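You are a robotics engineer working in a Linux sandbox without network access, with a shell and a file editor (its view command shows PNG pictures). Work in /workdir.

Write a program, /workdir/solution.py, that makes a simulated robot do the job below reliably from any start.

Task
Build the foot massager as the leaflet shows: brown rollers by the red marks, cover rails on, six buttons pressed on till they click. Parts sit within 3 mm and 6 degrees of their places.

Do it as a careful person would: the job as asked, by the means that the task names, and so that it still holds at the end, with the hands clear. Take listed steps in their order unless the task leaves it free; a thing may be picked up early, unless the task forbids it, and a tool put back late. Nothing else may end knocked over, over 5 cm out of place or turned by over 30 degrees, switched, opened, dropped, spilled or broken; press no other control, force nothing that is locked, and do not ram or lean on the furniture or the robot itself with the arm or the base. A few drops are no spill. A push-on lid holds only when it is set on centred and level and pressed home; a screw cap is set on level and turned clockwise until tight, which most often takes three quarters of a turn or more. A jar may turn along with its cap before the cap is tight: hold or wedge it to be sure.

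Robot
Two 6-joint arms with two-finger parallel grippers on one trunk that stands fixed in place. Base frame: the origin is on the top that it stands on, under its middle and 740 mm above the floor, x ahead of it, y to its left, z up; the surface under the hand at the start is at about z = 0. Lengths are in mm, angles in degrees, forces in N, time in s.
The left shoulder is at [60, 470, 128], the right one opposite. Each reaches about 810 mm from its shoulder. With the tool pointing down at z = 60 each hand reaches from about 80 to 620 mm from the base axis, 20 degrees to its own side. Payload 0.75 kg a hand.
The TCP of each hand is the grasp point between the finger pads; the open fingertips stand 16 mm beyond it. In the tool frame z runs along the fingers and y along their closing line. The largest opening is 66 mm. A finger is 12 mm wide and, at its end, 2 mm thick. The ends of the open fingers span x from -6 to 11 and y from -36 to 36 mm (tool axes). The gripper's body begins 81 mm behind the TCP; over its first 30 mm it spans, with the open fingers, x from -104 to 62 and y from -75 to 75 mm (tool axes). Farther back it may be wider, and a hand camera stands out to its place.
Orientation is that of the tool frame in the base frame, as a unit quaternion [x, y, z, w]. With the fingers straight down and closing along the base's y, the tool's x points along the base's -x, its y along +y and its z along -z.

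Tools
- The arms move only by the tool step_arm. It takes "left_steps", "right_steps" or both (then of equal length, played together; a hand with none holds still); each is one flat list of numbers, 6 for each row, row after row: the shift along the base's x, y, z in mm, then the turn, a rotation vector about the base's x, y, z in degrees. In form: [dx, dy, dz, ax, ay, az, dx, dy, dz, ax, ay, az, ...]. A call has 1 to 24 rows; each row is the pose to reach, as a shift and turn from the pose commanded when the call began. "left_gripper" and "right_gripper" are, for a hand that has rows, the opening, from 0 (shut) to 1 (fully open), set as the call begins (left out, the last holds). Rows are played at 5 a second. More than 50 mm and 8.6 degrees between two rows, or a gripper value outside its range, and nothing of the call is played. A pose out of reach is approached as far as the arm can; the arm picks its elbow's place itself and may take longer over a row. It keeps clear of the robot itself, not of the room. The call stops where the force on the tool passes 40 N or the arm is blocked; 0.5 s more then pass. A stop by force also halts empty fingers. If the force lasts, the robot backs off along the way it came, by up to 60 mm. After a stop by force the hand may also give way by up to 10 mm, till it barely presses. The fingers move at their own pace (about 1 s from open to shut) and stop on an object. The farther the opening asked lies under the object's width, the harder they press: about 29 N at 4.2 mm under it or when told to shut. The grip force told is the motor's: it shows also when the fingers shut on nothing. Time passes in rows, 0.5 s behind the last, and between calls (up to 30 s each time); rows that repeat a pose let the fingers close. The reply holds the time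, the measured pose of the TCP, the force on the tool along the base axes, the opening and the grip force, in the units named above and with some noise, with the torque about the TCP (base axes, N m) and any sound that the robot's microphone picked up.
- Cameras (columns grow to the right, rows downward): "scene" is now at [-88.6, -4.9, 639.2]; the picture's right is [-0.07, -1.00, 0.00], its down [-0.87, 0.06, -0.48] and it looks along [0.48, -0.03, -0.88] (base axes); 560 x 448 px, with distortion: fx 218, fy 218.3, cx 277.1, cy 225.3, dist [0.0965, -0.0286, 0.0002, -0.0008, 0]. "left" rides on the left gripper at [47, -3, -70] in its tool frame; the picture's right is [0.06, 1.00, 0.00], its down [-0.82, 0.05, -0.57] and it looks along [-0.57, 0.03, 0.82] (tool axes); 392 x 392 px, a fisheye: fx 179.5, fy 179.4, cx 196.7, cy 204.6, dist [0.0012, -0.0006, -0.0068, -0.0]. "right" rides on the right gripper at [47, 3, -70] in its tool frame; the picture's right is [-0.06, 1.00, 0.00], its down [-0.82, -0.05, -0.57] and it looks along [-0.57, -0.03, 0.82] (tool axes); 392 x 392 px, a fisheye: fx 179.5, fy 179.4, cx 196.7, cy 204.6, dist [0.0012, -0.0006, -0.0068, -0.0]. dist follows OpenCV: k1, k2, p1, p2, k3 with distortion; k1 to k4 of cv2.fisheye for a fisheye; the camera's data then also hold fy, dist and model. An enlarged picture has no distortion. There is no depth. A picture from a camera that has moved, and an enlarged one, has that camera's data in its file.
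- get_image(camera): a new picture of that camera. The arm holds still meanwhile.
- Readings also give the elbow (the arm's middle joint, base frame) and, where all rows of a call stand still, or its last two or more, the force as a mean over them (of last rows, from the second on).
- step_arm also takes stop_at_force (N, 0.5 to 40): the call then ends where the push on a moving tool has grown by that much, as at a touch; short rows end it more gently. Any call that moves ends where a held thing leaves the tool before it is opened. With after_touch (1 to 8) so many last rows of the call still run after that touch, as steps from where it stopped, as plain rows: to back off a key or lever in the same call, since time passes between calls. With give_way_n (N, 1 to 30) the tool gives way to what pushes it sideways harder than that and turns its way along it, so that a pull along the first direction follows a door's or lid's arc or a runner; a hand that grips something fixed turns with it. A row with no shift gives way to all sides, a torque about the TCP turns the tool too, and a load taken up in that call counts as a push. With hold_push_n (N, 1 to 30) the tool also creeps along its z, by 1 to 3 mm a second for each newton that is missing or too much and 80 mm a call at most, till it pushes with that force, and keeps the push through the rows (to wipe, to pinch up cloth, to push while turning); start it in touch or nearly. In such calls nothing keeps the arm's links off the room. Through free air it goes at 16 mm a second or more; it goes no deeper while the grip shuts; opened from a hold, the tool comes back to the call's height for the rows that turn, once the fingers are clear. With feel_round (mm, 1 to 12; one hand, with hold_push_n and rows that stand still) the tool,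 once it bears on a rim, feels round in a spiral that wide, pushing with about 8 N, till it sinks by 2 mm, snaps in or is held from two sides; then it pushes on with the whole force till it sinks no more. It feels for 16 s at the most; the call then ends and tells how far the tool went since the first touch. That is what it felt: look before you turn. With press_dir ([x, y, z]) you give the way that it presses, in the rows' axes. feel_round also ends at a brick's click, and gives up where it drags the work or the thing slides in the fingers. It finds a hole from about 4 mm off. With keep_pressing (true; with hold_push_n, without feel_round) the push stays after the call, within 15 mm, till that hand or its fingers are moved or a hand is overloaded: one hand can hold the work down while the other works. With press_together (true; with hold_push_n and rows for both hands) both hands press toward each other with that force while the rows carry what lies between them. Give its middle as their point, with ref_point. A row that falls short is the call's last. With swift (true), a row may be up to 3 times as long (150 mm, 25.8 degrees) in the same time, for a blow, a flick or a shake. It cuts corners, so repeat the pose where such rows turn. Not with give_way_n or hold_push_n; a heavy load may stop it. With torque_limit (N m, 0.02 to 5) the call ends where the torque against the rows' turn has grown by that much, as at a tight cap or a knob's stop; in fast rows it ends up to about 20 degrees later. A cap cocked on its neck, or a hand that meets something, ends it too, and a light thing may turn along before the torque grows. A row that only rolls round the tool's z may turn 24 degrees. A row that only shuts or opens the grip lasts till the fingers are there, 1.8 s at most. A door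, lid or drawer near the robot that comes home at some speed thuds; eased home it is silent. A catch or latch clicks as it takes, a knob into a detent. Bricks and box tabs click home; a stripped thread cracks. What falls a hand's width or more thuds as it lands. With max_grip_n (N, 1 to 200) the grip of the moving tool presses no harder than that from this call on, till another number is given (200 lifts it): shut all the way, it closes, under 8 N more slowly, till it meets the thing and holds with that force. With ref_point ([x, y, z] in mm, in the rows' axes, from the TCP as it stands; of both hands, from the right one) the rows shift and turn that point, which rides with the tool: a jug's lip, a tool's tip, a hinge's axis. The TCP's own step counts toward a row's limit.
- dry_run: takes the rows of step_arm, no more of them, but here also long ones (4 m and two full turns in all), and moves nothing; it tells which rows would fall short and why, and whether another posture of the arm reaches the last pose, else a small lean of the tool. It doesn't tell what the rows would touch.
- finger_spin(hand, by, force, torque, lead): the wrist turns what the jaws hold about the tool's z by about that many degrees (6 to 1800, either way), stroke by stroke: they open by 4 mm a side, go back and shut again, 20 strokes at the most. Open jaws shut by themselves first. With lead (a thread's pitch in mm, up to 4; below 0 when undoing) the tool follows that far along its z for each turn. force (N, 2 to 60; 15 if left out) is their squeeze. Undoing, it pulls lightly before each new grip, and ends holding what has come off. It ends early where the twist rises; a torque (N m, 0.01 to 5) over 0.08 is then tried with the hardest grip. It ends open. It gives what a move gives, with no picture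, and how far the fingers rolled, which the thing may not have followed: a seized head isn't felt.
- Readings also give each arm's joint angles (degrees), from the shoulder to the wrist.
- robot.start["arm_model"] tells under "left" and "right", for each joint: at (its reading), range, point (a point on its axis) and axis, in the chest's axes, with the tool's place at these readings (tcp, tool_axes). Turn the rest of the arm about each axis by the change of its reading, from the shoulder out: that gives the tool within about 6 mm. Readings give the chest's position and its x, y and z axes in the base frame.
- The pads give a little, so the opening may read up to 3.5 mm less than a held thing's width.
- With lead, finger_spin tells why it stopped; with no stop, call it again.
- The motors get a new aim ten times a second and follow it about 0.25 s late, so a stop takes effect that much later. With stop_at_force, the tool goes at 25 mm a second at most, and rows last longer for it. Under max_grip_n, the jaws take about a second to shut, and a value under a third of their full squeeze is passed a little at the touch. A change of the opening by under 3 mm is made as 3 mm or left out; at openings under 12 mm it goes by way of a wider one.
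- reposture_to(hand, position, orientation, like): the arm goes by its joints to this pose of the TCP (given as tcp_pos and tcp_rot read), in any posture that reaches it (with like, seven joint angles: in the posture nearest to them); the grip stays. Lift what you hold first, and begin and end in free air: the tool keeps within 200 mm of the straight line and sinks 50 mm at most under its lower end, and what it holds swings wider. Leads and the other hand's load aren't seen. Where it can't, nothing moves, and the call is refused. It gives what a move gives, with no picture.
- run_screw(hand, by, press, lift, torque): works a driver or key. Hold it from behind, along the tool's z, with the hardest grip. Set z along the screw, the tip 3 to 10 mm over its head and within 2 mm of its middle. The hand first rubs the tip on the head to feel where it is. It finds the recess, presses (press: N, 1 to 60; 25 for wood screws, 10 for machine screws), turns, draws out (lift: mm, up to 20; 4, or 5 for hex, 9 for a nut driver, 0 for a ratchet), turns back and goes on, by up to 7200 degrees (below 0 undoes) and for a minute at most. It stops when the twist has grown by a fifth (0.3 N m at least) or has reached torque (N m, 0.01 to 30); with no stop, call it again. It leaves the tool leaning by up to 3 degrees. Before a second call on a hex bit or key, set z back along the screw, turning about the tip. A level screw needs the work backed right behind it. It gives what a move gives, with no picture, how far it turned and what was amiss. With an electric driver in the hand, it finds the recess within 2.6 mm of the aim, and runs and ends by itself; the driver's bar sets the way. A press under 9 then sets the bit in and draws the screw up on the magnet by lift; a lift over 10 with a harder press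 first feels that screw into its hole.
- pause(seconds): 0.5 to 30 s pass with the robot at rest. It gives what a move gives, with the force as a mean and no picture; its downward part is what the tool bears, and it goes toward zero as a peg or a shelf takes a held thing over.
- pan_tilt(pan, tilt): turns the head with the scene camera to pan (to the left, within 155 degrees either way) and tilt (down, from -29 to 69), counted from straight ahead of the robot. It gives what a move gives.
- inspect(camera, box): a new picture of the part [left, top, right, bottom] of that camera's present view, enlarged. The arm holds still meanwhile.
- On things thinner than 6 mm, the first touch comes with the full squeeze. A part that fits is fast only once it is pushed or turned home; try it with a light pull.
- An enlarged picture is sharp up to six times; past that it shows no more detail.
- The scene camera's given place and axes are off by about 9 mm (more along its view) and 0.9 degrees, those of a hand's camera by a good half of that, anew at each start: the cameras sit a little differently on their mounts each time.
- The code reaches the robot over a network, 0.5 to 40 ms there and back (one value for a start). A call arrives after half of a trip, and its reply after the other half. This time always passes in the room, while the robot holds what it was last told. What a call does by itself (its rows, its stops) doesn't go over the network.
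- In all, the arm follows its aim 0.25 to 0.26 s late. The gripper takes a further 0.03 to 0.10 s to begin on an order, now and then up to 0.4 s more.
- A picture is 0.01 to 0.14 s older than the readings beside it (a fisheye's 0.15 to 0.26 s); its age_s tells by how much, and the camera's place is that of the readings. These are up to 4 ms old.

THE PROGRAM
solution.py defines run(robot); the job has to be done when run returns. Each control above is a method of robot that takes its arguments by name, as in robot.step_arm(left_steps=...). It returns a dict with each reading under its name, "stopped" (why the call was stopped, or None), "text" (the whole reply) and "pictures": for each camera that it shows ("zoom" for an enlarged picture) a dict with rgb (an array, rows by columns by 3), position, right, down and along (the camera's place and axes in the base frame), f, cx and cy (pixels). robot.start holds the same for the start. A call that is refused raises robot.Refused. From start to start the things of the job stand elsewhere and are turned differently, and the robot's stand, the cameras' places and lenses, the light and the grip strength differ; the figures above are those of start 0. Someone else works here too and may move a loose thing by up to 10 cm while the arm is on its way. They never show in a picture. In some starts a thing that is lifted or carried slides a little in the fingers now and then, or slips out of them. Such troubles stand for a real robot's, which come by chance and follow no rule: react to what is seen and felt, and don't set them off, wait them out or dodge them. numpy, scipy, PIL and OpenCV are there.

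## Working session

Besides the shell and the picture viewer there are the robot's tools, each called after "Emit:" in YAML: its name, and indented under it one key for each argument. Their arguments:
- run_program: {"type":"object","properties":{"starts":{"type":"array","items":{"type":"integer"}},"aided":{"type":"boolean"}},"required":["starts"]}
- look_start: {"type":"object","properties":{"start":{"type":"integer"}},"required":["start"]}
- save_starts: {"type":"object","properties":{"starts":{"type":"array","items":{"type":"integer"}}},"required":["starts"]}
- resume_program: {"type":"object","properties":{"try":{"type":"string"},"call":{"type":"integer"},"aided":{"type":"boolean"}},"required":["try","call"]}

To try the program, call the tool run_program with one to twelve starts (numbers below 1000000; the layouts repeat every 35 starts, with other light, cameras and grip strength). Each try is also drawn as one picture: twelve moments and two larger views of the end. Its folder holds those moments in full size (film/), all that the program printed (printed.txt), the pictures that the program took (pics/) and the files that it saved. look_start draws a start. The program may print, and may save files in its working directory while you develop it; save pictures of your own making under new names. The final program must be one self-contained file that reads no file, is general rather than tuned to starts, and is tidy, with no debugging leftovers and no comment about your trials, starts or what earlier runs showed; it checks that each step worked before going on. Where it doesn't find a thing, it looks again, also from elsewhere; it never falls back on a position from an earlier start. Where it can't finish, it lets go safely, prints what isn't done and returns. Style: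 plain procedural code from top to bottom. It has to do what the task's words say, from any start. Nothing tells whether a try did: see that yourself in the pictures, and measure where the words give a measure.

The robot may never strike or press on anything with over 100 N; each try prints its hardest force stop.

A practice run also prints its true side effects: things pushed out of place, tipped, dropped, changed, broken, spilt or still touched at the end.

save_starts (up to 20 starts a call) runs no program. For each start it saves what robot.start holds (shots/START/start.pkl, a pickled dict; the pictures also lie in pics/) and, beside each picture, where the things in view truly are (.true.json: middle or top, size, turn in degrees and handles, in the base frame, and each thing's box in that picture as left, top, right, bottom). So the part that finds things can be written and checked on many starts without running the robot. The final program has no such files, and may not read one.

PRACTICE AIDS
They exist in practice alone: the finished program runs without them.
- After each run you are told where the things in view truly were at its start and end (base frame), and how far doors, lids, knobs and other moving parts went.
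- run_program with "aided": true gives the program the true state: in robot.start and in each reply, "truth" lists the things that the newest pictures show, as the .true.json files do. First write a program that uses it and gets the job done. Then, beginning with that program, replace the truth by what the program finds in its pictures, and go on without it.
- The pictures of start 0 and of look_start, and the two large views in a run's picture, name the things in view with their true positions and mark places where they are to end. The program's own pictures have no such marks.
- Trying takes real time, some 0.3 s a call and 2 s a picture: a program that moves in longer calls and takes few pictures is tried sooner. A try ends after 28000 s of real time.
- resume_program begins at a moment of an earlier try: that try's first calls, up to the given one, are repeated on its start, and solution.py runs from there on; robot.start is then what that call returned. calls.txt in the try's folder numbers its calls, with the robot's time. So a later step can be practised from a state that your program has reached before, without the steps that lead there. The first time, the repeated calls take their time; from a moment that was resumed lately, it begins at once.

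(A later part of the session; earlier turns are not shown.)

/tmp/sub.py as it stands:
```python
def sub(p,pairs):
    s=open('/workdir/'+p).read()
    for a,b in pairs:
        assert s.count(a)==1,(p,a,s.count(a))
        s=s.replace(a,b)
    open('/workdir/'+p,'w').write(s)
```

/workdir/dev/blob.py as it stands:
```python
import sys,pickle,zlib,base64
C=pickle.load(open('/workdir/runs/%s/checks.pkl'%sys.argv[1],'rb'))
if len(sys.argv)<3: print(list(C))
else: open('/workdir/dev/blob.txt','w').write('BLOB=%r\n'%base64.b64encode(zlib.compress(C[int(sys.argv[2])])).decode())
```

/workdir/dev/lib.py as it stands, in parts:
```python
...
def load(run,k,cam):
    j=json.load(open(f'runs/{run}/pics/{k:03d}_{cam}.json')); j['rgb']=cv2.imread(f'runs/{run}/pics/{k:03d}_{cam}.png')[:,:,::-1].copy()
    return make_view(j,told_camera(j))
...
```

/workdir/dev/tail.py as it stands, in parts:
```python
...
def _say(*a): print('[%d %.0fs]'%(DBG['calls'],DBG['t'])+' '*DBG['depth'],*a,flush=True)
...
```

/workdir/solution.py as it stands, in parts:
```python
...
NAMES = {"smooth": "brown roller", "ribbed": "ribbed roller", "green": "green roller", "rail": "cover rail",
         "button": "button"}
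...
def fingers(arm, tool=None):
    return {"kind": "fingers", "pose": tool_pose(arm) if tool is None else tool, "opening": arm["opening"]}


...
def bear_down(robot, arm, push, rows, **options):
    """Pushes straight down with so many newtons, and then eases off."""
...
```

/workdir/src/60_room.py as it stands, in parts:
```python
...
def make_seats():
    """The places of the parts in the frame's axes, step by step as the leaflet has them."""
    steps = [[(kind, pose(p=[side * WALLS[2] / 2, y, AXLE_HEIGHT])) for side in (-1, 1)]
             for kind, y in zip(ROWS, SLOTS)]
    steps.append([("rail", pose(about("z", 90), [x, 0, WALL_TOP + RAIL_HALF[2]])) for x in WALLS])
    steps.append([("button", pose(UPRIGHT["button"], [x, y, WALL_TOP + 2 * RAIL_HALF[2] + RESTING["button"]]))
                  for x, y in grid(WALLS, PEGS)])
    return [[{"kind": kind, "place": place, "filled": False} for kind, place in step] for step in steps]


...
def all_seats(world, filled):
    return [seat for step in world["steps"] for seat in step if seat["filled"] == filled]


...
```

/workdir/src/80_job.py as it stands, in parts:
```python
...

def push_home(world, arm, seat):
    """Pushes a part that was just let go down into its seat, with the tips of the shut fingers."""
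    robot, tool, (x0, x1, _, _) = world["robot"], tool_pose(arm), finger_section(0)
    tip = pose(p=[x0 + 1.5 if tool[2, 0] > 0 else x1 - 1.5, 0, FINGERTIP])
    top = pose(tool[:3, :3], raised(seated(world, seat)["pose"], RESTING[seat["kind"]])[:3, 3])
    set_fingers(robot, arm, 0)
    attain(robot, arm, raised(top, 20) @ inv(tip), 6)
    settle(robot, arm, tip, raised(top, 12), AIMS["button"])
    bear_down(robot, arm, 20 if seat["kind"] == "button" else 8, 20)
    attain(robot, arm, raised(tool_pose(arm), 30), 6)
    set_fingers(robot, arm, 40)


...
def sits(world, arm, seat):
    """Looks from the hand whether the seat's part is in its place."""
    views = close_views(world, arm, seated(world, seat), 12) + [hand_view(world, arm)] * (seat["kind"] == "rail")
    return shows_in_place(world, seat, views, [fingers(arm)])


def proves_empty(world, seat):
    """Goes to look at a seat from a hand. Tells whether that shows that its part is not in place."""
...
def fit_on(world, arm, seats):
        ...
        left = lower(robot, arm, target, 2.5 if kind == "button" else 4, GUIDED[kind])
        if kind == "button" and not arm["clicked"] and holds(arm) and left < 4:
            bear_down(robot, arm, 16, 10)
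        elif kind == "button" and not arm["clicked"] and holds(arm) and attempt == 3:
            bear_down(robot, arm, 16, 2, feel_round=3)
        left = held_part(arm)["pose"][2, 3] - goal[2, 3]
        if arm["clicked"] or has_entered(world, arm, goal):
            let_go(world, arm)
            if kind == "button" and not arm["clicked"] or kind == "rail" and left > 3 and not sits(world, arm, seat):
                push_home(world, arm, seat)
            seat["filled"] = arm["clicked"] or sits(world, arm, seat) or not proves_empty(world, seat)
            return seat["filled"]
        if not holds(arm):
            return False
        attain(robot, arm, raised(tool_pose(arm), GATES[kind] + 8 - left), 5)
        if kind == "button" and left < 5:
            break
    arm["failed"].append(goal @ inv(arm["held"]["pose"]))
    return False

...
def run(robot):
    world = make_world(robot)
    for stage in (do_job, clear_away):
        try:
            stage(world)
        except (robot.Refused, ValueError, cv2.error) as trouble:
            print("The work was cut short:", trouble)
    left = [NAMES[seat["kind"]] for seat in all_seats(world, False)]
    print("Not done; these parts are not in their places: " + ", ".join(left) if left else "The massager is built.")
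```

```bash
cd /workdir; ls runs/040_start1000; head -c 1500 runs/040_start1000/calls.txt; echo; for r in runs/040_*; do echo $r $(grep -ci "snap\|click" $r/calls.txt) $(grep -ci "thud" $r/calls.txt) $(grep -ci "left the tool" $r/calls.txt) $(grep -ci "stop" $r/calls.txt); done; df -h /workdir | tail -1
```

```text
calls.txt
film
film.png
pics
printed.txt
solution.py
1 1.3 s pan_tilt
2 5.0 s step_arm
3 7.2 s step_arm
4 7.2 s get_image
5 7.8 s inspect
6 7.8 s inspect
7 7.8 s inspect
8 7.8 s inspect
9 8.5 s inspect
10 21.1 s step_arm
11 21.1 s get_image
12 23.6 s step_arm
13 23.6 s get_image
14 29.8 s step_arm
15 31.1 s step_arm
16 31.1 s get_image
17 33.7 s step_arm
18 33.7 s get_image
19 39.8 s step_arm
20 41.1 s step_arm
21 41.1 s get_image
22 43.6 s step_arm
23 43.6 s get_image
24 49.7 s step_arm
25 53.2 s step_arm
26 58.5 s step_arm
27 62.7 s step_arm
28 62.7 s get_image
29 67.2 s step_arm
30 67.2 s get_image
31 72.4 s step_arm
32 72.4 s get_image
33 76.5 s step_arm
34 76.5 s get_image
35 80.6 s step_arm
36 80.6 s get_image
37 84.7 s step_arm
38 84.7 s get_image
39 90.5 s step_arm
40 90.5 s get_image
41 91.0 s inspect
42 91.1 s inspect
43 91.1 s inspect
44 91.1 s inspect
45 91.7 s inspect
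46 99.8 s get_image
47 100.3 s inspect
48 100.3 s inspect
49 100.4 s inspect
50 100.4 s inspect
51 101.0 s inspect
52 112.2 s step_arm
53 112.2 s inspect
54 113.9 s step_arm
55 116.0 s step_arm
56 116.1 s inspect
57 118.4 s step_arm
58 119.7 s step_arm
59 121.0 s step_arm
60 122.7 s step_arm
61 125.2 s step_arm
62 125.3 s inspect
63 127.2 s step_arm
64 129.7 s step_arm
65 129.7 s inspect
66 129.9 s get_image
67 129.9 s inspect
68 132.7 s step_arm
69 132.7 s inspect
70 132.9 s get_image
71 132.9 s inspect
72 134.5 s step_arm
73 135.8 s step_arm
74 137.1 s step_arm
75 138.4 s step_arm
76 139.7 s step_arm
77 141.2 s step_arm
78 142.6 s step_arm
79 143.9 
runs/040_start1000 0 0 0 0
runs/040_start1003 0 0 0 0
runs/040_start1006 0 0 0 0
runs/040_start1009 0 0 0 0
runs/040_start1012 0 0 0 0
runs/040_start1015 0 0 0 0
runs/040_start1018 0 0 0 0
runs/040_start1021 0 0 0 0
runs/040_start1024 0 0 0 0
runs/040_start1027 0 0 0 0
runs/040_start1030 0 0 0 0
runs/040_start1033 0 0 0 0
/dev/vda        252G   15G   67G  18% /
```

View /workdir/runs/040_start1033/film.png

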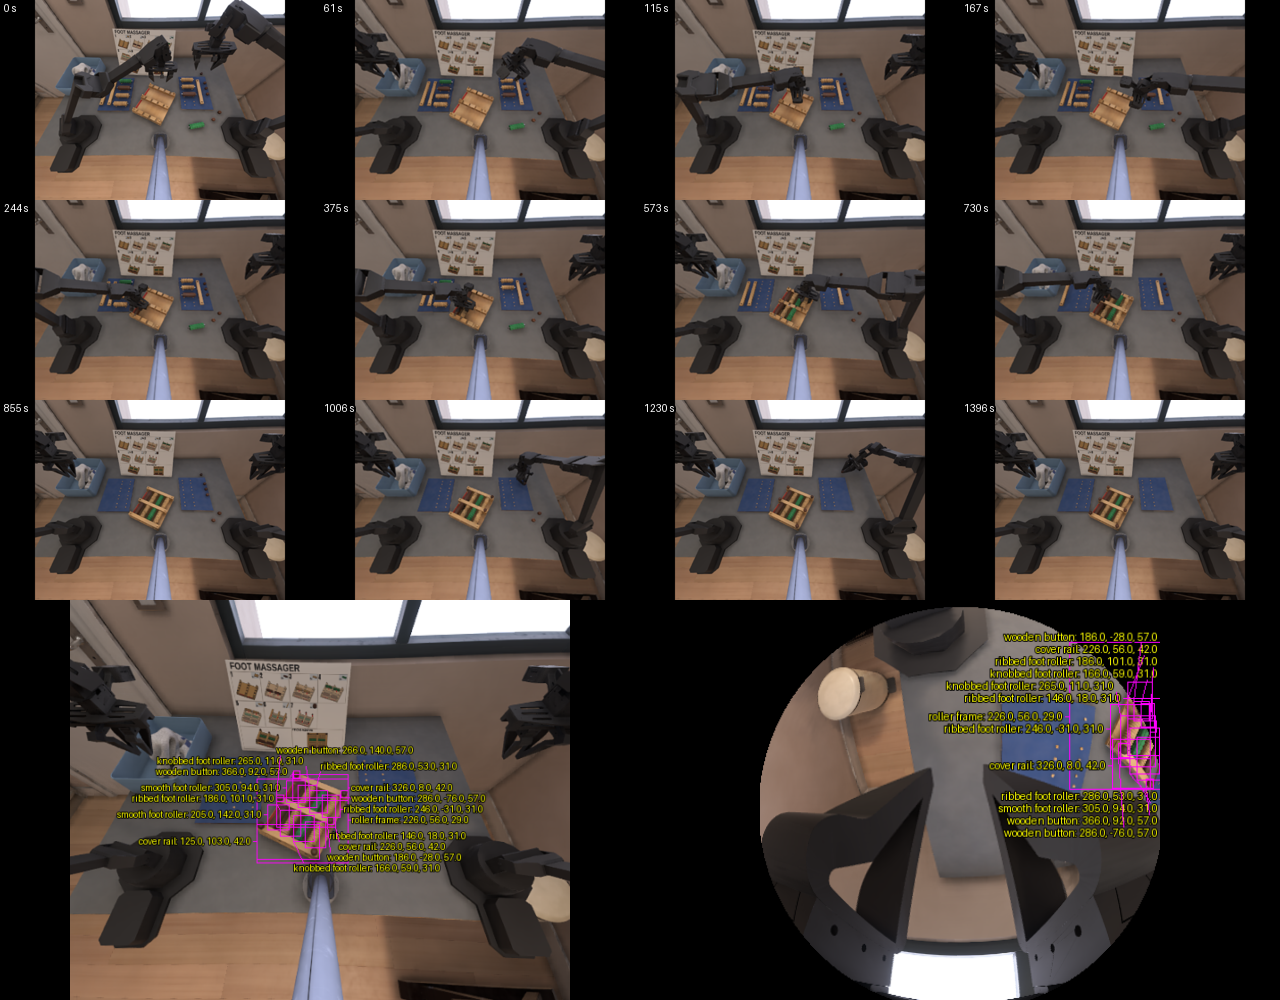

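```bash
cd /workdir; export OMP_NUM_THREADS=1; mkdir -p /tmp/chk; cat > /tmp/chk/ends.txt <<'E'
1000 F 314 43 -89; s 244 98 31 -89; r 382 100 31 -89; g 337 99 31 -89; r 291 98 31 -89; s 245 -14 31 -89; r 383 -11 31 -89; g 338 -11 31 91; r 292 -13 31 91; c 312 155 42 -89; c 314 44 42 -89; c 315 -68 42 -89; b 405 156 57 0; b 409 -66 57 0; b 221 42 57 0; b 223 -69 57 0
1003 F 366 43 -6; s 413 -31 31 174; r 418 15 31 174; g 313 73 31 173; r 309 26 31 -6; s 304 -19 31 174; r 429 106 31 -7; g 424 61 31 174; r 319 118 31 174; c 256 55 42 174; c 366 44 42 174; c 476 31 42 -6; b 266 148 57 0; b 356 -49 57 0; b 487 124 57 0; b 245 -37 57 0
1006 F 238 25 -105; s 187 96 31 -105; r 319 60 31 -105; g 275 72 31 -105; r 230 85 31 -105; s 158 -10 31 -105; r 290 -47 31 75; g 246 -34 31 -105; r 202 -22 31 -105; c 267 132 42 -105; c 238 25 42 -105; c 209 -82 42 -105; b 120 -58 57 0; b 149 49 57 0; b 328 1 57 0; b 177 156 57 0
1009 F 248 10 -167; s 179 64 31 -167; r 297 44 31 -167; g 307 0 31 -167; r 189 20 31 -167; s 287 90 31 13; r 318 -44 31 13; g 200 -24 31 -167; r 209 -69 31 -167; c 248 10 42 -167; c 356 35 42 -167; c 140 -16 42 13; b 335 126 57 0; b 377 -55 57 0; b 161 -106 57 0; b 269 -81 57 0
1012 F 365 34 -83; s 290 81 31 -83; r 427 98 31 -83; g 381 91 31 97; r 336 87 31 -83; s 304 -29 31 -83; r 441 -12 31 97; g 395 -19 31 -83; r 349 -24 31 97; c 352 145 42 -83; c 365 34 42 97; c 379 -76 42 -83; b 444 156 57 0; b 273 23 57 0; b 287 -87 57 0; b 259 133 57 0
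1015 F 329 29 -70; s 246 58 31 -70; r 374 105 31 -70; g 331 89 31 -70; r 289 74 31 -70; s 284 -46 31 -70; r 327 -30 31 110; g 370 -15 31 -70; r 413 0 31 110; c 290 134 42 -70; c 329 29 42 -69; c 367 -75 42 -70; b 416 61 57 0; b 203 101 57 0; b 455 -43 57 0; b 242 -3 57 0
1018 F 308 8 -90; s 240 65 31 -90; r 378 64 31 -91; g 331 64 31 89; r 286 64 31 -90; s 239 -46 31 -90; r 376 -48 31 90; g 331 -47 31 89; r 285 -46 31 -90; c 308 119 42 -90; c 308 9 42 -90; c 307 -103 42 -90; b 402 119 57 0; b 215 9 57 0; b 214 -102 57 0; b 400 -103 57 0
1021 F 222 36 5; s 283 -27 31 5; r 279 18 31 -175; g 166 54 31 -175; r 170 8 31 5; s 174 -37 31 5; r 271 110 31 5; g 276 65 31 -175; r 160 99 31 -175; c 112 26 42 -175; c 333 46 42 -175; c 222 36 42 5; b 214 129 57 0; b 120 -66 57 0; b 341 -46 57 0; b 231 -56 57 0
1024 F 353 35 0; s 407 -34 31 180; r 408 12 31 180; g 298 58 31 0; r 298 13 31 0; s 297 -34 31 0; r 409 103 31 0; g 409 58 31 0; r 298 103 31 180; c 242 35 42 180; c 353 35 42 180; c 464 35 42 0; b 354 128 57 0; b 353 -58 57 0; b 242 -58 57 0; b 464 -59 57 0
1027 F 228 7 0; s 284 -61 31 180; r 174 77 31 0; g 284 30 31 0; r 283 -16 31 -180; s 172 -62 31 0; r 284 77 31 0; g 172 30 31 0; r 172 -16 31 0; c 117 7 42 180; c 339 7 42 180; c 228 7 42 0; b 117 100 57 0; b 117 -86 57 0; b 228 -86 57 0; b 339 -86 57 0
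1030 F 320 32 -99; s 261 98 31 -99; r 397 76 31 -99; g 352 83 31 -99; r 306 90 31 -99; s 244 -13 31 -99; r 381 -34 31 -99; g 334 -27 31 82; r 290 -20 31 -98; c 337 141 42 -98; c 320 31 42 81; c 304 -79 42 -99; b 245 155 57 0; b 396 -92 57 0; b 212 -64 57 0; b 228 46 57 0
1033 F 226 56 154; s 205 142 31 -26; r 286 53 31 -26; g 166 59 31 154; r 186 101 31 -25; s 305 94 31 154; r 146 18 31 -26; g 265 11 31 155; r 246 -31 31 155; c 226 56 42 155; c 125 103 42 155; c 326 8 42 -25; b 366 92 57 0; b 266 140 57 0; b 186 -28 57 0; b 286 -76 57 0
E
cat > /tmp/chk/meas.py <<'E'
import sys,numpy as np
SL=(-68.25,-22.75,22.75,68.25);W=(-111.3,0,111.3)
seats={'s':[(x,SL[0]) for x in(-55.65,55.65)],'r':[(x,y) for x in(-55.65,55.65) for y in SL[1::2]],'g':[(x,SL[2]) for x in(-55.65,55.65)],'c':[(x,0) for x in W],'b':[(x,y) for x in W for y in(-93.2,93.2)]}
for l in open(sys.argv[1]):
    p=[q.split() for q in l.split(';')]; n=p[0][0]; fx,fy,fa=map(float,p[0][2:])
    a=np.radians(fa);R=np.array([[np.cos(a),np.sin(a)],[-np.sin(a),np.cos(a)]])
    worst={};ang=0;used=set();zs={}
    for k,x,y,z,t in p[1:]:
        v=R@(np.array([float(x),float(y)])-[fx,fy]);d=np.linalg.norm(np.array(seats[k])-v,axis=1)
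        worst[k]=max(worst.get(k,0),d.min());used.add((k,d.argmin()));zs.setdefault(k,set()).add(z)
        if k!='b':ang=max(ang,abs((float(t)-fa+90)%180-90))
    print(n,{k:round(float(v),1) for k,v in worst.items()},'turn',ang,'seats',len(used),{k:sorted(v) for k,v in zs.items()})
E
python3 /tmp/chk/meas.py /tmp/chk/ends.txt; ls runs/040_start1033/pics | tail -12; ls runs/040_start1033/pics | grep -c png; ls runs/040_start1033/pics | grep "scene.png"
```

```text
1000 {'s': 1.7, 'r': 0.8, 'g': 1.3, 'c': 1.0, 'b': 0.9} turn 0 seats 15 {'s': ['31'], 'r': ['31'], 'g': ['31'], 'c': ['42'], 'b': ['57']}
1003 {'s': 1.2, 'r': 1.8, 'g': 1.6, 'c': 1.0, 'b': 1.2} turn 1.0 seats 15 {'s': ['31'], 'r': ['31'], 'g': ['31'], 'c': ['42'], 'b': ['57']}
1006 {'s': 1.1, 'r': 1.3, 'g': 1.1, 'c': 0.5, 'b': 1.0} turn 0 seats 15 {'s': ['31'], 'r': ['31'], 'g': ['31'], 'c': ['42'], 'b': ['57']}
1009 {'s': 1.0, 'r': 0.7, 'g': 1.3, 'c': 1.1, 'b': 0.9} turn 0 seats 15 {'s': ['31'], 'r': ['31'], 'g': ['31'], 'c': ['42'], 'b': ['57']}
1012 {'s': 0.6, 'r': 1.7, 'g': 1.0, 'c': 0.8, 'b': 1.3} turn 0 seats 15 {'s': ['31'], 'r': ['31'], 'g': ['31'], 'c': ['42'], 'b': ['57']}
1015 {'s': 0.6, 'r': 1.1, 'g': 0.8, 'c': 1.0, 'b': 0.8} turn 1.0 seats 15 {'s': ['31'], 'r': ['31'], 'g': ['31'], 'c': ['42'], 'b': ['57']}
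1018 {'s': 1.8, 'r': 1.8, 'g': 0.7, 'c': 1.0, 'b': 1.5} turn 1.0 seats 15 {'s': ['31'], 'r': ['31'], 'g': ['31'], 'c': ['42'], 'b': ['57']}
1021 {'s': 1.5, 'r': 1.5, 'g': 1.6, 'c': 0.9, 'b': 1.2} turn 0 seats 15 {'s': ['31'], 'r': ['31'], 'g': ['31'], 'c': ['42'], 'b': ['57']}
1024 {'s': 1.8, 'r': 1.0, 'g': 0.7, 'c': 0.3, 'b': 1.0} turn 0 seats 15 {'s': ['31'], 'r': ['31'], 'g': ['31'], 'c': ['42'], 'b': ['57']}
1027 {'s': 0.8, 'r': 2.4, 'g': 0.4, 'c': 0.3, 'b': 0.4} turn 0 seats 15 {'s': ['31'], 'r': ['31'], 'g': ['31'], 'c': ['42'], 'b': ['57']}
1030 {'s': 0.7, 'r': 2.3, 'g': 0.9, 'c': 1.8, 'b': 1.6} turn 1.0 seats 15 {'s': ['31'], 'r': ['31'], 'g': ['31'], 'c': ['42'], 'b': ['57']}
1033 {'s': 1.4, 'r': 1.3, 'g': 1.1, 'c': 2.0, 'b': 1.4} turn 1.0 seats 15 {'s': ['31'], 'r': ['31'], 'g': ['31'], 'c': ['42'], 'b': ['57']}
986_zoom.json
986_zoom.png
987_zoom.json
987_zoom.png
988_zoom.json
988_zoom.png
989_zoom.json
989_zoom.png
990_zoom.json
990_zoom.png
991_zoom.json
991_zoom.png
337
000_scene.png
005_scene.png
053_scene.png
061_scene.png
107_scene.png
113_scene.png
462_scene.png
646_scene.png
895_scene.png
924_scene.png
985_scene.png
```

```bash
cd /workdir; export OMP_NUM_THREADS=1; cat > /tmp/chk/sheet.py <<'E'
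import sys,glob,json,numpy as np
from PIL import Image,ImageDraw
runs=sorted(glob.glob(f'/workdir/runs/{sys.argv[1]}_*'))
tiles=[]
for r in runs:
    zs=sorted(glob.glob(r+'/pics/*_zoom.json'),key=lambda p:int(p.split('/')[-1].split('_')[0]))
    for z in zs[::-1]:
        d=json.load(open(z))
        if d.get('position',[0,0,0])[2]>550:break
    im=Image.open(z.replace('.json','.png')).convert('RGB'); s=min(520/im.width,440/im.height)
    im=im.resize((int(im.width*s),int(im.height*s)),Image.LANCZOS); ImageDraw.Draw(im).text((4,4),r.split('/')[-1]+' '+z.split('/')[-1],fill=(255,255,0)); tiles.append(im)
for k in range(0,len(tiles),6):
    S=Image.new('RGB',(1560,880))
    for i,t in enumerate(tiles[k:k+6]):S.paste(t,(i%3*520,i//3*440))
    S.save(f'/tmp/chk/sheet{k//6}.png')
E
python3 /tmp/chk/sheet.py 040
python3 - <<'E'
from PIL import Image,ImageDraw
S=Image.new('RGB',(1600,800))
for i,n in enumerate(['005','053','061','107','113','462','646','985']):
    im=Image.open(f'/workdir/runs/040_start1033/pics/{n}_scene.png').convert('RGB').crop((190,170,350,330)).resize((400,400),Image.LANCZOS)
    ImageDraw.Draw(im).text((4,4),n,fill=(255,255,0));S.paste(im,(i%4*400,i//4*400))
S.save('/tmp/chk/m1033.png')
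E
```

```text
(no output)
```

View /tmp/chk/sheet0.png

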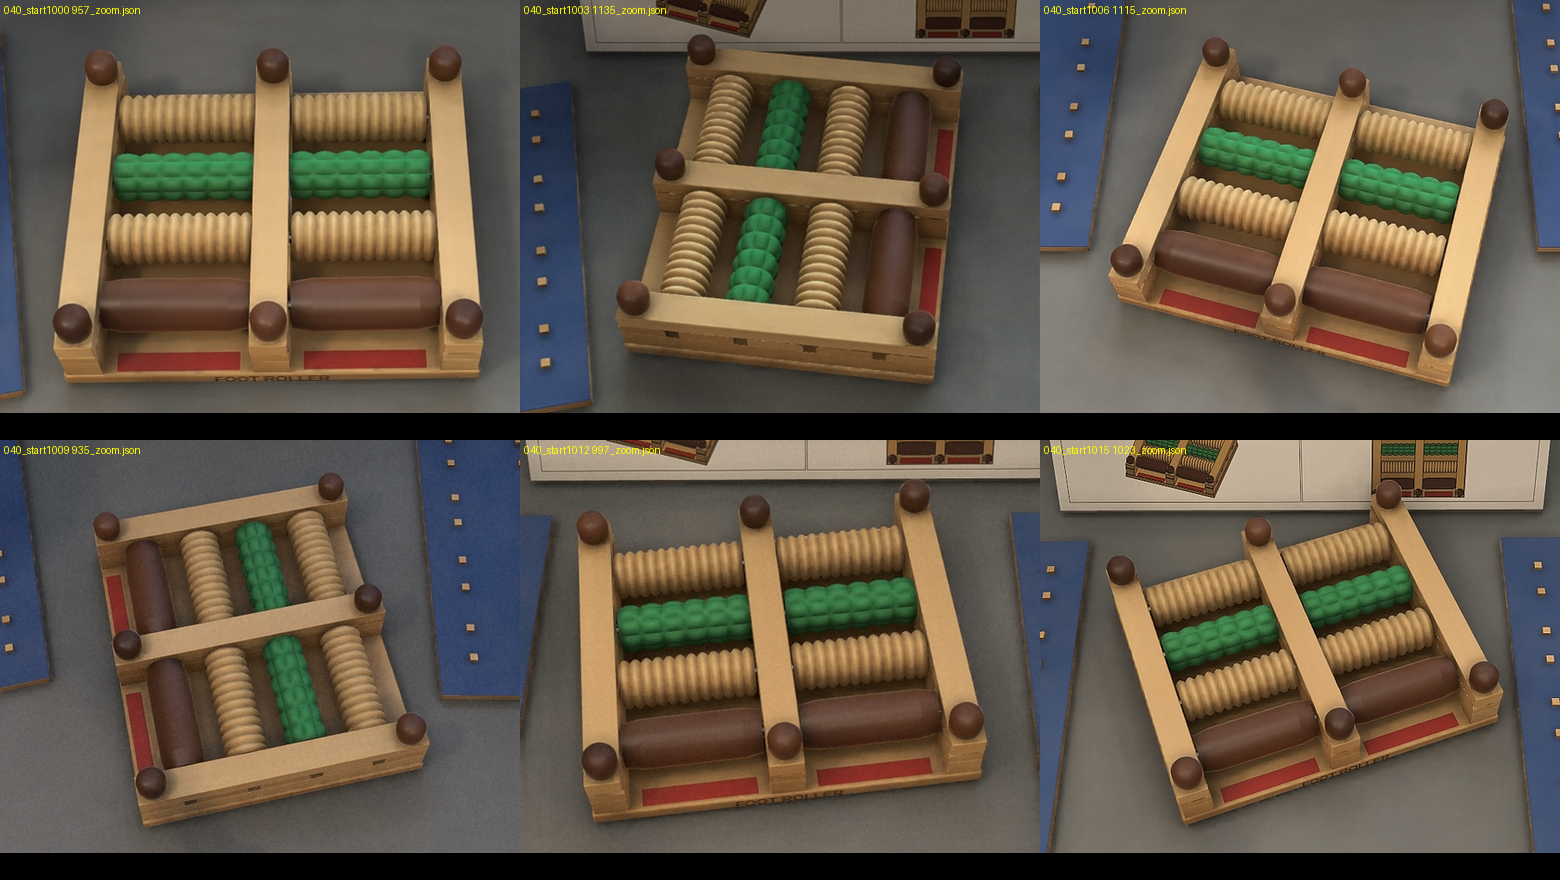

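View /tmp/chk/sheet1.png

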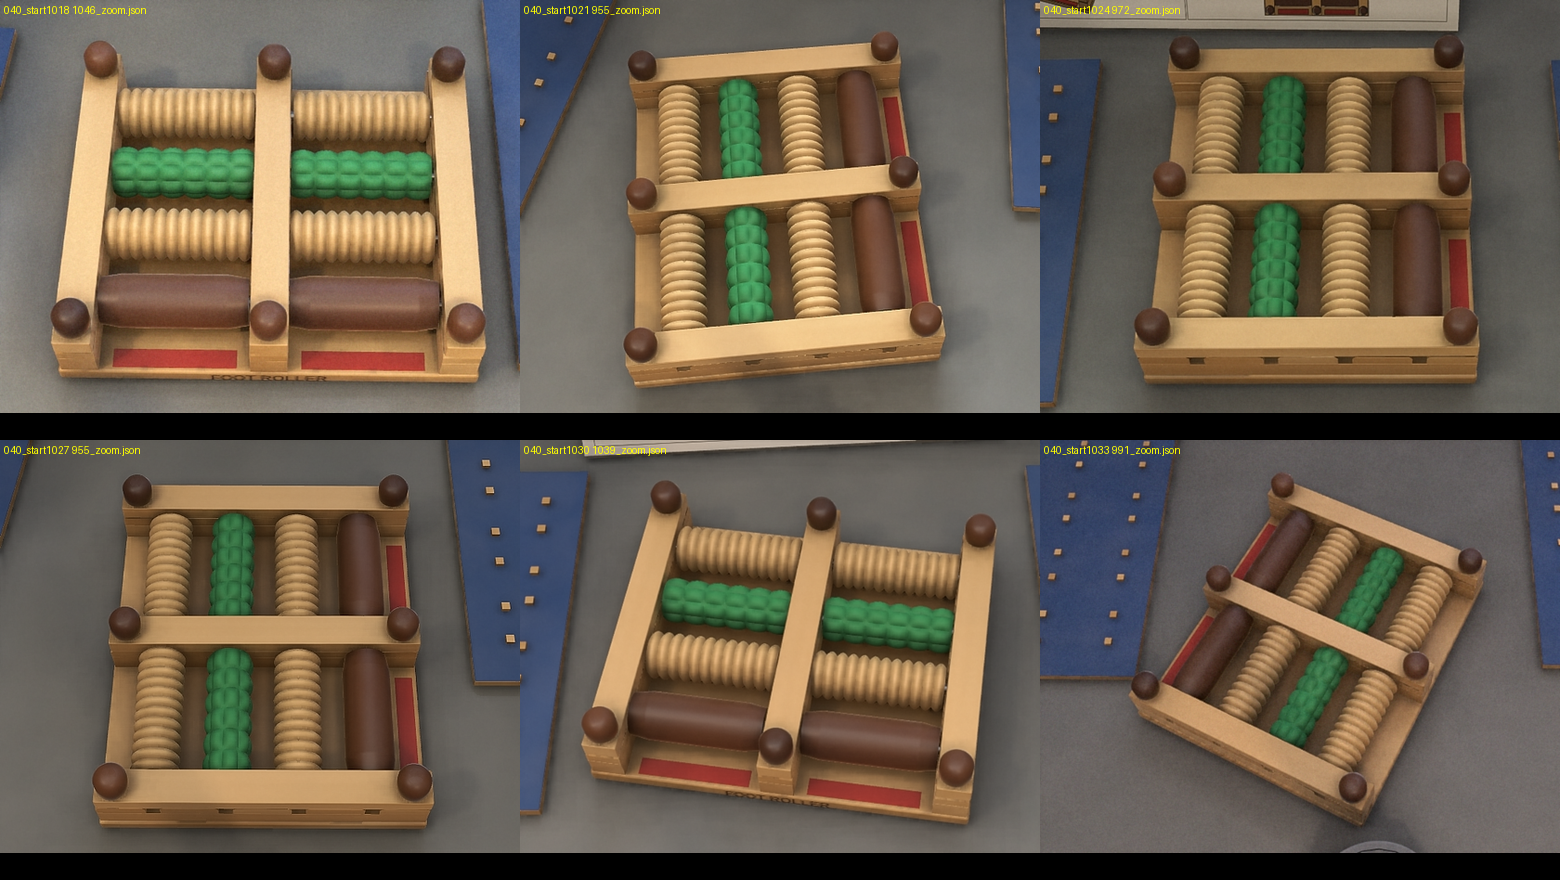

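View /tmp/chk/m1033.png

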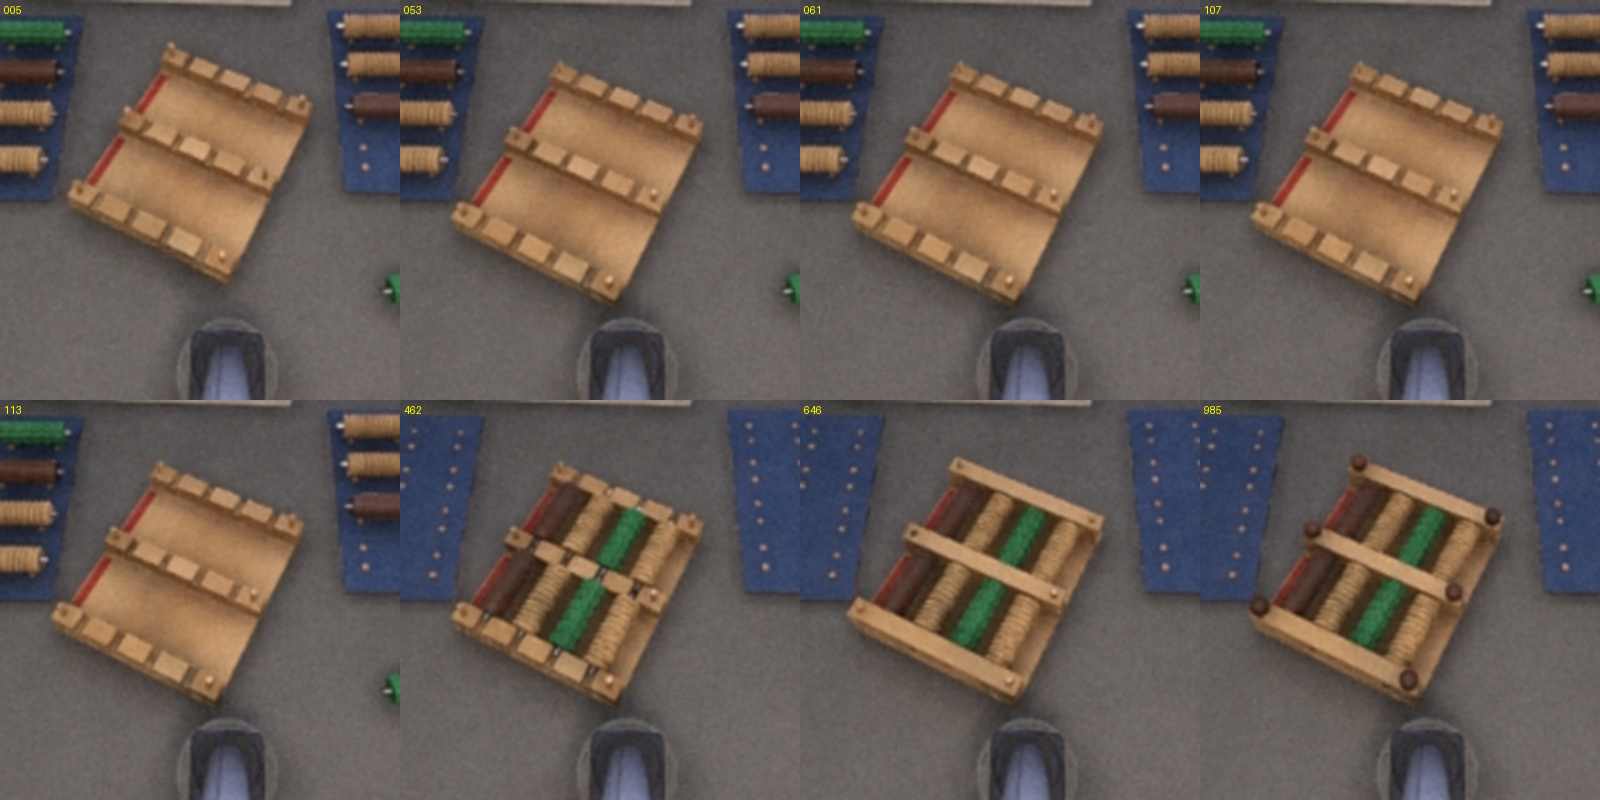

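```bash
cd /workdir; cat dev/tail.py | head -120; for r in runs/03[789]_*; do echo $r snaps $(grep -c "SOUND.*snap" $r/printed.txt) push_home $(grep -c "push_home" $r/printed.txt); done
```

```text
# ======== development tail
import pickle, time, traceback
np.set_printoptions(suppress=True,linewidth=200,precision=2)
DBG={'n':0,'depth':0,'calls':0,'t':0,'world':None,'rec':[]}
def _say(*a): print('[%d %.0fs]'%(DBG['calls'],DBG['t'])+' '*DBG['depth'],*a,flush=True)
def _p(T): return '(%.1f %.1f %.1f|%.0f %.0f)'%(*T[:3,3],heading(T[:3,0]),angle_between(T[:3,0],UP))
def _strip(v): return {k:x for k,x in v.items() if k not in('image','fields')}
def _draw(view,things,others):
    im=cv2.resize((255*(np.clip(view['image'][:,:,::-1],0,255)/255)**.85).astype(np.uint8),None,fx=1.5,fy=1.5,interpolation=cv2.INTER_CUBIC)
    for t in things:
        P,D=visible_edges(view,t,others)
        for u,v in pixels(view,carry(t['pose'],P)): cv2.circle(im,(int(((u+.5)*1.5-.5)*16),int(((v+.5)*1.5-.5)*16)),9,(0,255,0) if t['kind']!='green' else (0,0,255),-1,cv2.LINE_AA,4)
    return im
def _save(tag,views,thing,others,args):
    DBG['n']+=1; name='f%03d_%s'%(DBG['n'],tag)
    ims=[_draw(v,[thing],others) for v in views]; h=max(i.shape[0] for i in ims)
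    cv2.imwrite(name+'.jpg',np.concatenate([np.pad(i,((0,h-len(i)),(0,0),(0,0))) for i in ims],1),[cv2.IMWRITE_JPEG_QUALITY,80])
    DBG['rec'].append((name,[_strip(v) for v in views],args,others,thing)); return name
def _wrap(name,after=None,before=None):
    if name not in globals(): return
    f=globals()[name]
    def g(*a,**k):
        if before: before(*a,**k)
        DBG['depth']+=1
        try: r=f(*a,**k)
        finally: DBG['depth']-=1
        if after: after(r,*a,**k)
        return r
    globals()[name]=g
def _fp(r,views,rough,others,spread=None):
    _say(_save(r['kind'],views,r,others,(rough,spread)),_p(r['pose']),'moved',gap(r['pose'],rough['pose']),'agr %.2f'%r['agreement'])
def _ff(r,world,views,rough,spread,others=()):
    o=list(others)+[dict(kind=s['kind'],pose=(r or rough)['pose']@s['place']) for st in world['steps'] for s in st if s['filled']]
    _say(_save('frame',views,r or rough,o,(rough,spread)),*((_p(r['pose']),'moved',gap(r['pose'],rough['pose']),'agr %.2f sh %.2f'%(r['agreement'],r['share'])) if r else ['NOT FOUND']))
_wrap('fit_part',_fp); _wrap('fit_button',_fp); _wrap('fit_frame',_ff)
_wrap('take',lambda r,w,p,s:_say('take ->',r and (r['arm']['hand'],'direct' if r['direct'] else 'relay','cost %.1f'%r['cost'],'tilt %.0f'%angle_between(tool_pose(r['arm'])[:3,2],-UP),'open',r['arm']['opening'])),lambda w,p,s:_say('TAKE',p['kind'],_p(p['pose'])))
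_wrap('settle',lambda r,ro,arm,an,goal,*a:_say('settle',r,gap(tool_pose(arm)@an,goal)))
_wrap('lower',lambda r,ro,arm,goal,*a:_say('lower',gap(held_part(arm)['pose'],goal),arm['force'],'tool',(about('z',heading(tool_pose(arm)[:3,0])).T@gap(held_part(arm)['pose'],goal)[:3])[:2]))
_wrap('has_entered',lambda r,w,arm,goal:_say('entered',r,gap(held_part(arm)['pose'],goal)))
_wrap('line_up',lambda r,w,arm,s:DBG.update(goal=r and r[1]) or (r is None and _say('line_up -> None')))
_wrap('attain',lambda r,ro,arm,tool,*a,**k:r or _say('attain -> False',gap(tool_pose(arm),tool),arm['force']))
_wrap('push_home',lambda r,w,arm,s:_say('PUSH HOME',s['kind'],arm['clicked'])); _wrap('proves_empty',lambda r,w,s:_say('SECOND LOOK',s['kind'],'empty' if r else 'sits'))
_wrap('visit',lambda r,w,t:_say('VISIT',t,r and r['hand'])); _wrap('review',lambda r,w:_say('review',len(all_seats(w,True))))
_wrap('search',lambda r,w,k:[_say('SOUGHT',p['kind'],_p(p['pose'])) for p in w['loose'] if p.get('sought')])
_wrap('fit_on',lambda r,w,arm,s:_say('fit_on ->',r)); _wrap('set_down',lambda r,w,arm,s:_say('set_down ->',r,r and _p(w['loose'][-1]['pose'])))
_wrap('look_at_pegs',lambda r,w,arm,s:_say('pegs (tool axes)',about('z',heading(tool_pose(arm)[:3,0])).T@gap(seated(w,s)['pose'],DBG['seat'])[:3],'yaw %.2f'%gap(seated(w,s)['pose'],DBG['seat'])[5]),lambda w,arm,s:DBG.update(seat=seated(w,s)['pose']))
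_wrap('fit_peg',lambda r,view,rough,others:_say(_save('pegs',[view],r,others,(rough,None)),gap(r['pose'],rough['pose'])[:2],'sh %.2f n %d'%(r['share'],r['count'])))
_wrap('sits',lambda r,*a:_say('sits',r)); _wrap('bear_down',lambda r,ro,arm,*a,**k:_say('press',arm['clicked'],gap(held_part(arm)['pose'],DBG['goal'])[:3] if arm['held'] else tool_pose(arm)[:3,3],arm['force']))
_wrap('look_at_held',lambda r,w,arm,**k:_say('held',r,_p(arm['held']['pose']),'open',arm['opening']))
_wrap('survey',lambda r,w:_say('survey',r,[(p['kind'][:3],*p['pose'][:2,3].astype(int).tolist()) for p in w['loose']]))
_wrap('calibrate',lambda r,w:_say('calibrate',r,[a['offsets'] for a in w['arms']]))
def _send(r,ro,arm,cmds,**k):
    h=arm['hand']; DBG.setdefault('lags',[]).append((DBG['calls'],h,cmds[-1].copy(),arm['q'].copy(),arm['force'].copy(),r[h+'_ft_torque'],arm['held'] and arm['held']['kind'],r['stopped'],list(k),arm['way'].copy(),arm['opening']))
    if arm['held'] and arm['opening']<WIDTHS[arm['held']['kind']]-4.5 and not k: _say('EMPTY HAND',_p(tool_pose(arm)))
_wrap('send',_send)
_wrap('make_world',lambda r,ro:DBG.update(world=r))
def _check(w,*a):
    arms=[dict(x,lens={k:v for k,v in x['lens'].items() if k!='rgb'}) for x in w['arms']]
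    DBG.setdefault('checks',{})[DBG['calls']]=pickle.dumps(dict({k:v for k,v in w.items() if k not in('robot','scene')},arms=arms))
_wrap('advance',None,_check)
class _Robot:
    def __init__(s,r): s.r=r; s.start=r.start; s.Refused=r.Refused
    def __getattr__(s,n):
        def f(**k):
            r=getattr(s.r,n)(**k); DBG['calls']+=1; DBG['t']=r.get('time_s',DBG['t'])
            if r.get('stopped') and 'it sank' not in r['stopped']: _say('STOPPED',r['stopped'])
            x=[l for l in r.get('text','').split('\n') if any(w in l.lower() for w in('sound','heard','click','thud'))]
            if x: _say('SOUND',x)
            return r
        return f
_run=run
def run(robot):
    t0=time.time()
    try: globals().get('experiment',_run)(_Robot(robot))
    except Exception: traceback.print_exc(file=__import__('sys').stdout)
    pickle.dump((DBG['rec'],{k:v for k,v in DBG['world'].items() if k not in('robot','scene')}),open('log.pkl','wb')); pickle.dump(DBG.get('lags'),open('lags.pkl','wb')); pickle.dump(DBG.get('checks'),open('checks.pkl','wb'))
    for l in DBG.get('notes',[])[-6:]: print(l)
    print(' '*2400)
    print('left:',[s['kind'] for st in DBG['world']['steps'] for s in st if not s['filled']],'real %.0f s, cpu %.0f'%(time.time()-t0,time.process_time()))
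def _restore(robot,blob):
    import base64,zlib
    W=pickle.loads(zlib.decompress(base64.b64decode(blob))); W['robot']=robot; DBG['world']=W
    for a in W['arms']:
        a['lens']=dict(a['lens'],rgb=np.zeros((392,392,3),np.uint8))
    return W
_wrap('lying_on_frame',lambda r,w,k:_say('ON FRAME',k,[(_p(p['pose']),'%.2f'%p['merit']) for p in r]))
runs/037_start141 snaps 6 push_home 0
runs/037_start143 snaps 6 push_home 0
runs/037_start146 snaps 6 push_home 0
runs/037_start149 snaps 6 push_home 0
runs/037_start150 snaps 6 push_home 0
runs/037_start151 snaps 6 push_home 0
runs/037_start163 snaps 6 push_home 0
runs/037_start171 snaps 6 push_home 0
runs/038_start154 snaps 6 push_home 0
runs/038_start155 snaps 6 push_home 0
runs/038_start156 snaps 6 push_home 0
runs/038_start157 snaps 6 push_home 0
runs/038_start158 snaps 6 push_home 0
runs/038_start160 snaps 6 push_home 0
runs/038_start161 snaps 6 push_home 0
runs/038_start162 snaps 6 push_home 0
runs/039_start165 snaps 6 push_home 0
runs/039_start168 snaps 6 push_home 0
runs/039_start169 snaps 6 push_home 0
runs/039_start170 snaps 6 push_home 0
runs/039_start173 snaps 6 push_home 0
runs/039_start174 snaps 6 push_home 0
runs/039_start197 snaps 6 push_home 0
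runs/039_start199 snaps 6 push_home 0
runs/039_start206 snaps 6 push_home 0
```

```bash
cd /workdir; grep -h -B8 -A6 "push_home" runs/03[789]_*/printed.txt | cut -c1-190 | head -120
```

```text
(no output)
```

```bash
cd /workdir; grep -c "PUSH HOME" runs/03[0-9]_*/printed.txt | grep -v ":0"; grep -B7 -A5 "PUSH HOME" runs/03[0-9]_*/printed.txt | cut -d/ -f2- | sed 's/printed.txt//' | cut -c1-180 | head -110; echo; grep -h "SOUND" runs/03[789]_*/printed.txt | sed 's/^[^S]*SOUND//' | cut -c1-110 | sed 's/[0-9.]\+/N/g' | sort | uniq -c
```

```text
    150  ['heard: snap']
```

```bash
cd /workdir; cp solution.py old/solution_040.py; cat > /tmp/e1.py <<'E'
import sys; sys.path.insert(0,'/tmp')
from sub import sub
sub('src/80_job.py',[
('''def push_home(world, arm, seat):
    """Pushes a part that was just let go down into its seat, with the tips of the shut fingers."""''',
'''def push_home(world, arm, seat, push):
    """Pushes a part that was just let go down into its seat, by so many newtons, with the tips of the shut fingers."""'''),
('''bear_down(robot, arm, 20 if seat["kind"] == "button" else 8, 20)''','''bear_down(robot, arm, push, 20)'''),
('''            if kind == "button" and not arm["clicked"] or kind == "rail" and left > 3 and not sits(world, arm, seat):
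                push_home(world, arm, seat)
            seat["filled"] = arm["clicked"] or sits(world, arm, seat) or not proves_empty(world, seat)
''','''            if kind == "rail" and left > 3 and not sits(world, arm, seat):
                push_home(world, arm, seat, 8)
            for push in (20, 25, 30):
                if kind == "button" and not arm["clicked"]:
                    push_home(world, arm, seat, push)
            seat["clicked"] = arm["clicked"]
            seat["filled"] = seat["clicked"] or sits(world, arm, seat) or not proves_empty(world, seat)
'''),
('''    left = [NAMES[seat["kind"]] for seat in all_seats(world, False)]
    print("Not done; these parts are not in their places: " + ", ".join(left) if left else "The massager is built.")''',
'''    left = [NAMES[seat["kind"]] + " not in its place" for seat in all_seats(world, False)]
    left += ["button on, but not heard to click" for seat in world["steps"][-1] if seat["filled"] > seat["clicked"]]
    print("Not done: " + "; ".join(left) if left else "The massager is built, and all six buttons have clicked.")'''),
])
sub('src/60_room.py',[
('''    return [[{"kind": kind, "place": place, "filled": False} for kind, place in step] for step in steps]''',
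'''    return [[{"kind": kind, "place": place, "filled": False, "clicked": False} for kind, place in step]
            for step in steps]''')])
sub('dev/tail.py',[("lambda r,w,arm,s:_say('PUSH HOME',s['kind'],arm['clicked'])","lambda r,w,arm,s,p:_say('PUSH HOME',s['kind'],p,arm['clicked'])")])
E
python3 /tmp/e1.py; cat dev/res.sh; python3 dev/blob.py 039_start169 | tail -12; ls dev; grep -n "TAKE button" runs/039_start169/printed.txt
```

```text
#!/bin/sh
# res.sh RUN CALL [experiment file]
cd /workdir; python3 dev/blob.py $1 $2; cat dev/blob.txt dev/x2.py ${3:-dev/x3.py} > dev/x.py; ./mk.sh dev/x.py
[52, 91, 131, 174, 213, 252, 295, 336, 381, 440, 501, 570, 610, 650, 693, 740, 787]
aim.sh
an2.py
an2b.py
an3.py
an4.py
an4b.py
an7.py
an7b.py
an8.py
bad.sh
base.py
blob.py
blob.txt
blob17.py
blob17.txt
d1.py
d2.py
d3.py
d4.py
d5.py
drop.sh
e1.py
e2.py
e3.py
e4.py
e5.py
e6.py
e7.py
e8.py
e9.py
ehead.py
g1.py
g2.py
g3.py
g4.py
g5.py
g6.py
g7.py
g8.py
geo_frame.py
geo_frame2.py
h1.py
h2.py
h3.py
h4.py
h5.py
h6.py
h7.py
h8.py
h9.py
k1.py
k2.py
kin0.py
l1.py
l2.py
lag.py
leaf.py
lib.py
lows.py
m.py
p1.py
p2.py
p3.py
p4.py
p9.py
pre.py
presses.py
q1.py
res.sh
s1.py
s2.py
s3.py
sitsb.py
sum.sh
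t1.py
t10.py
t2.py
t3.py
t4.py
t5.py
t6.py
t7.py
t8.py
t9.py
tail.py
vis0.py
x.py
x1.py
x2.py
x3.py
x4.py
z1.py
z2.py
z3.py
z4.py
z5.py
z6.py
z7.py
z8.py
z8b.py
zo.py
303:[570 792s]  TAKE button (344.3 -346.9 17.0|0 0)
325:[610 863s]  TAKE button (246.3 -381.8 9.0|0 0)
347:[650 927s]  TAKE button (384.2 -332.0 17.0|0 0)
369:[693 990s]  TAKE button (434.1 -332.0 17.0|0 0)
392:[740 1060s]  TAKE button (494.0 -346.9 17.0|0 0)
415:[787 1131s]  TAKE button (162.9 -369.2 9.0|0 0)
```

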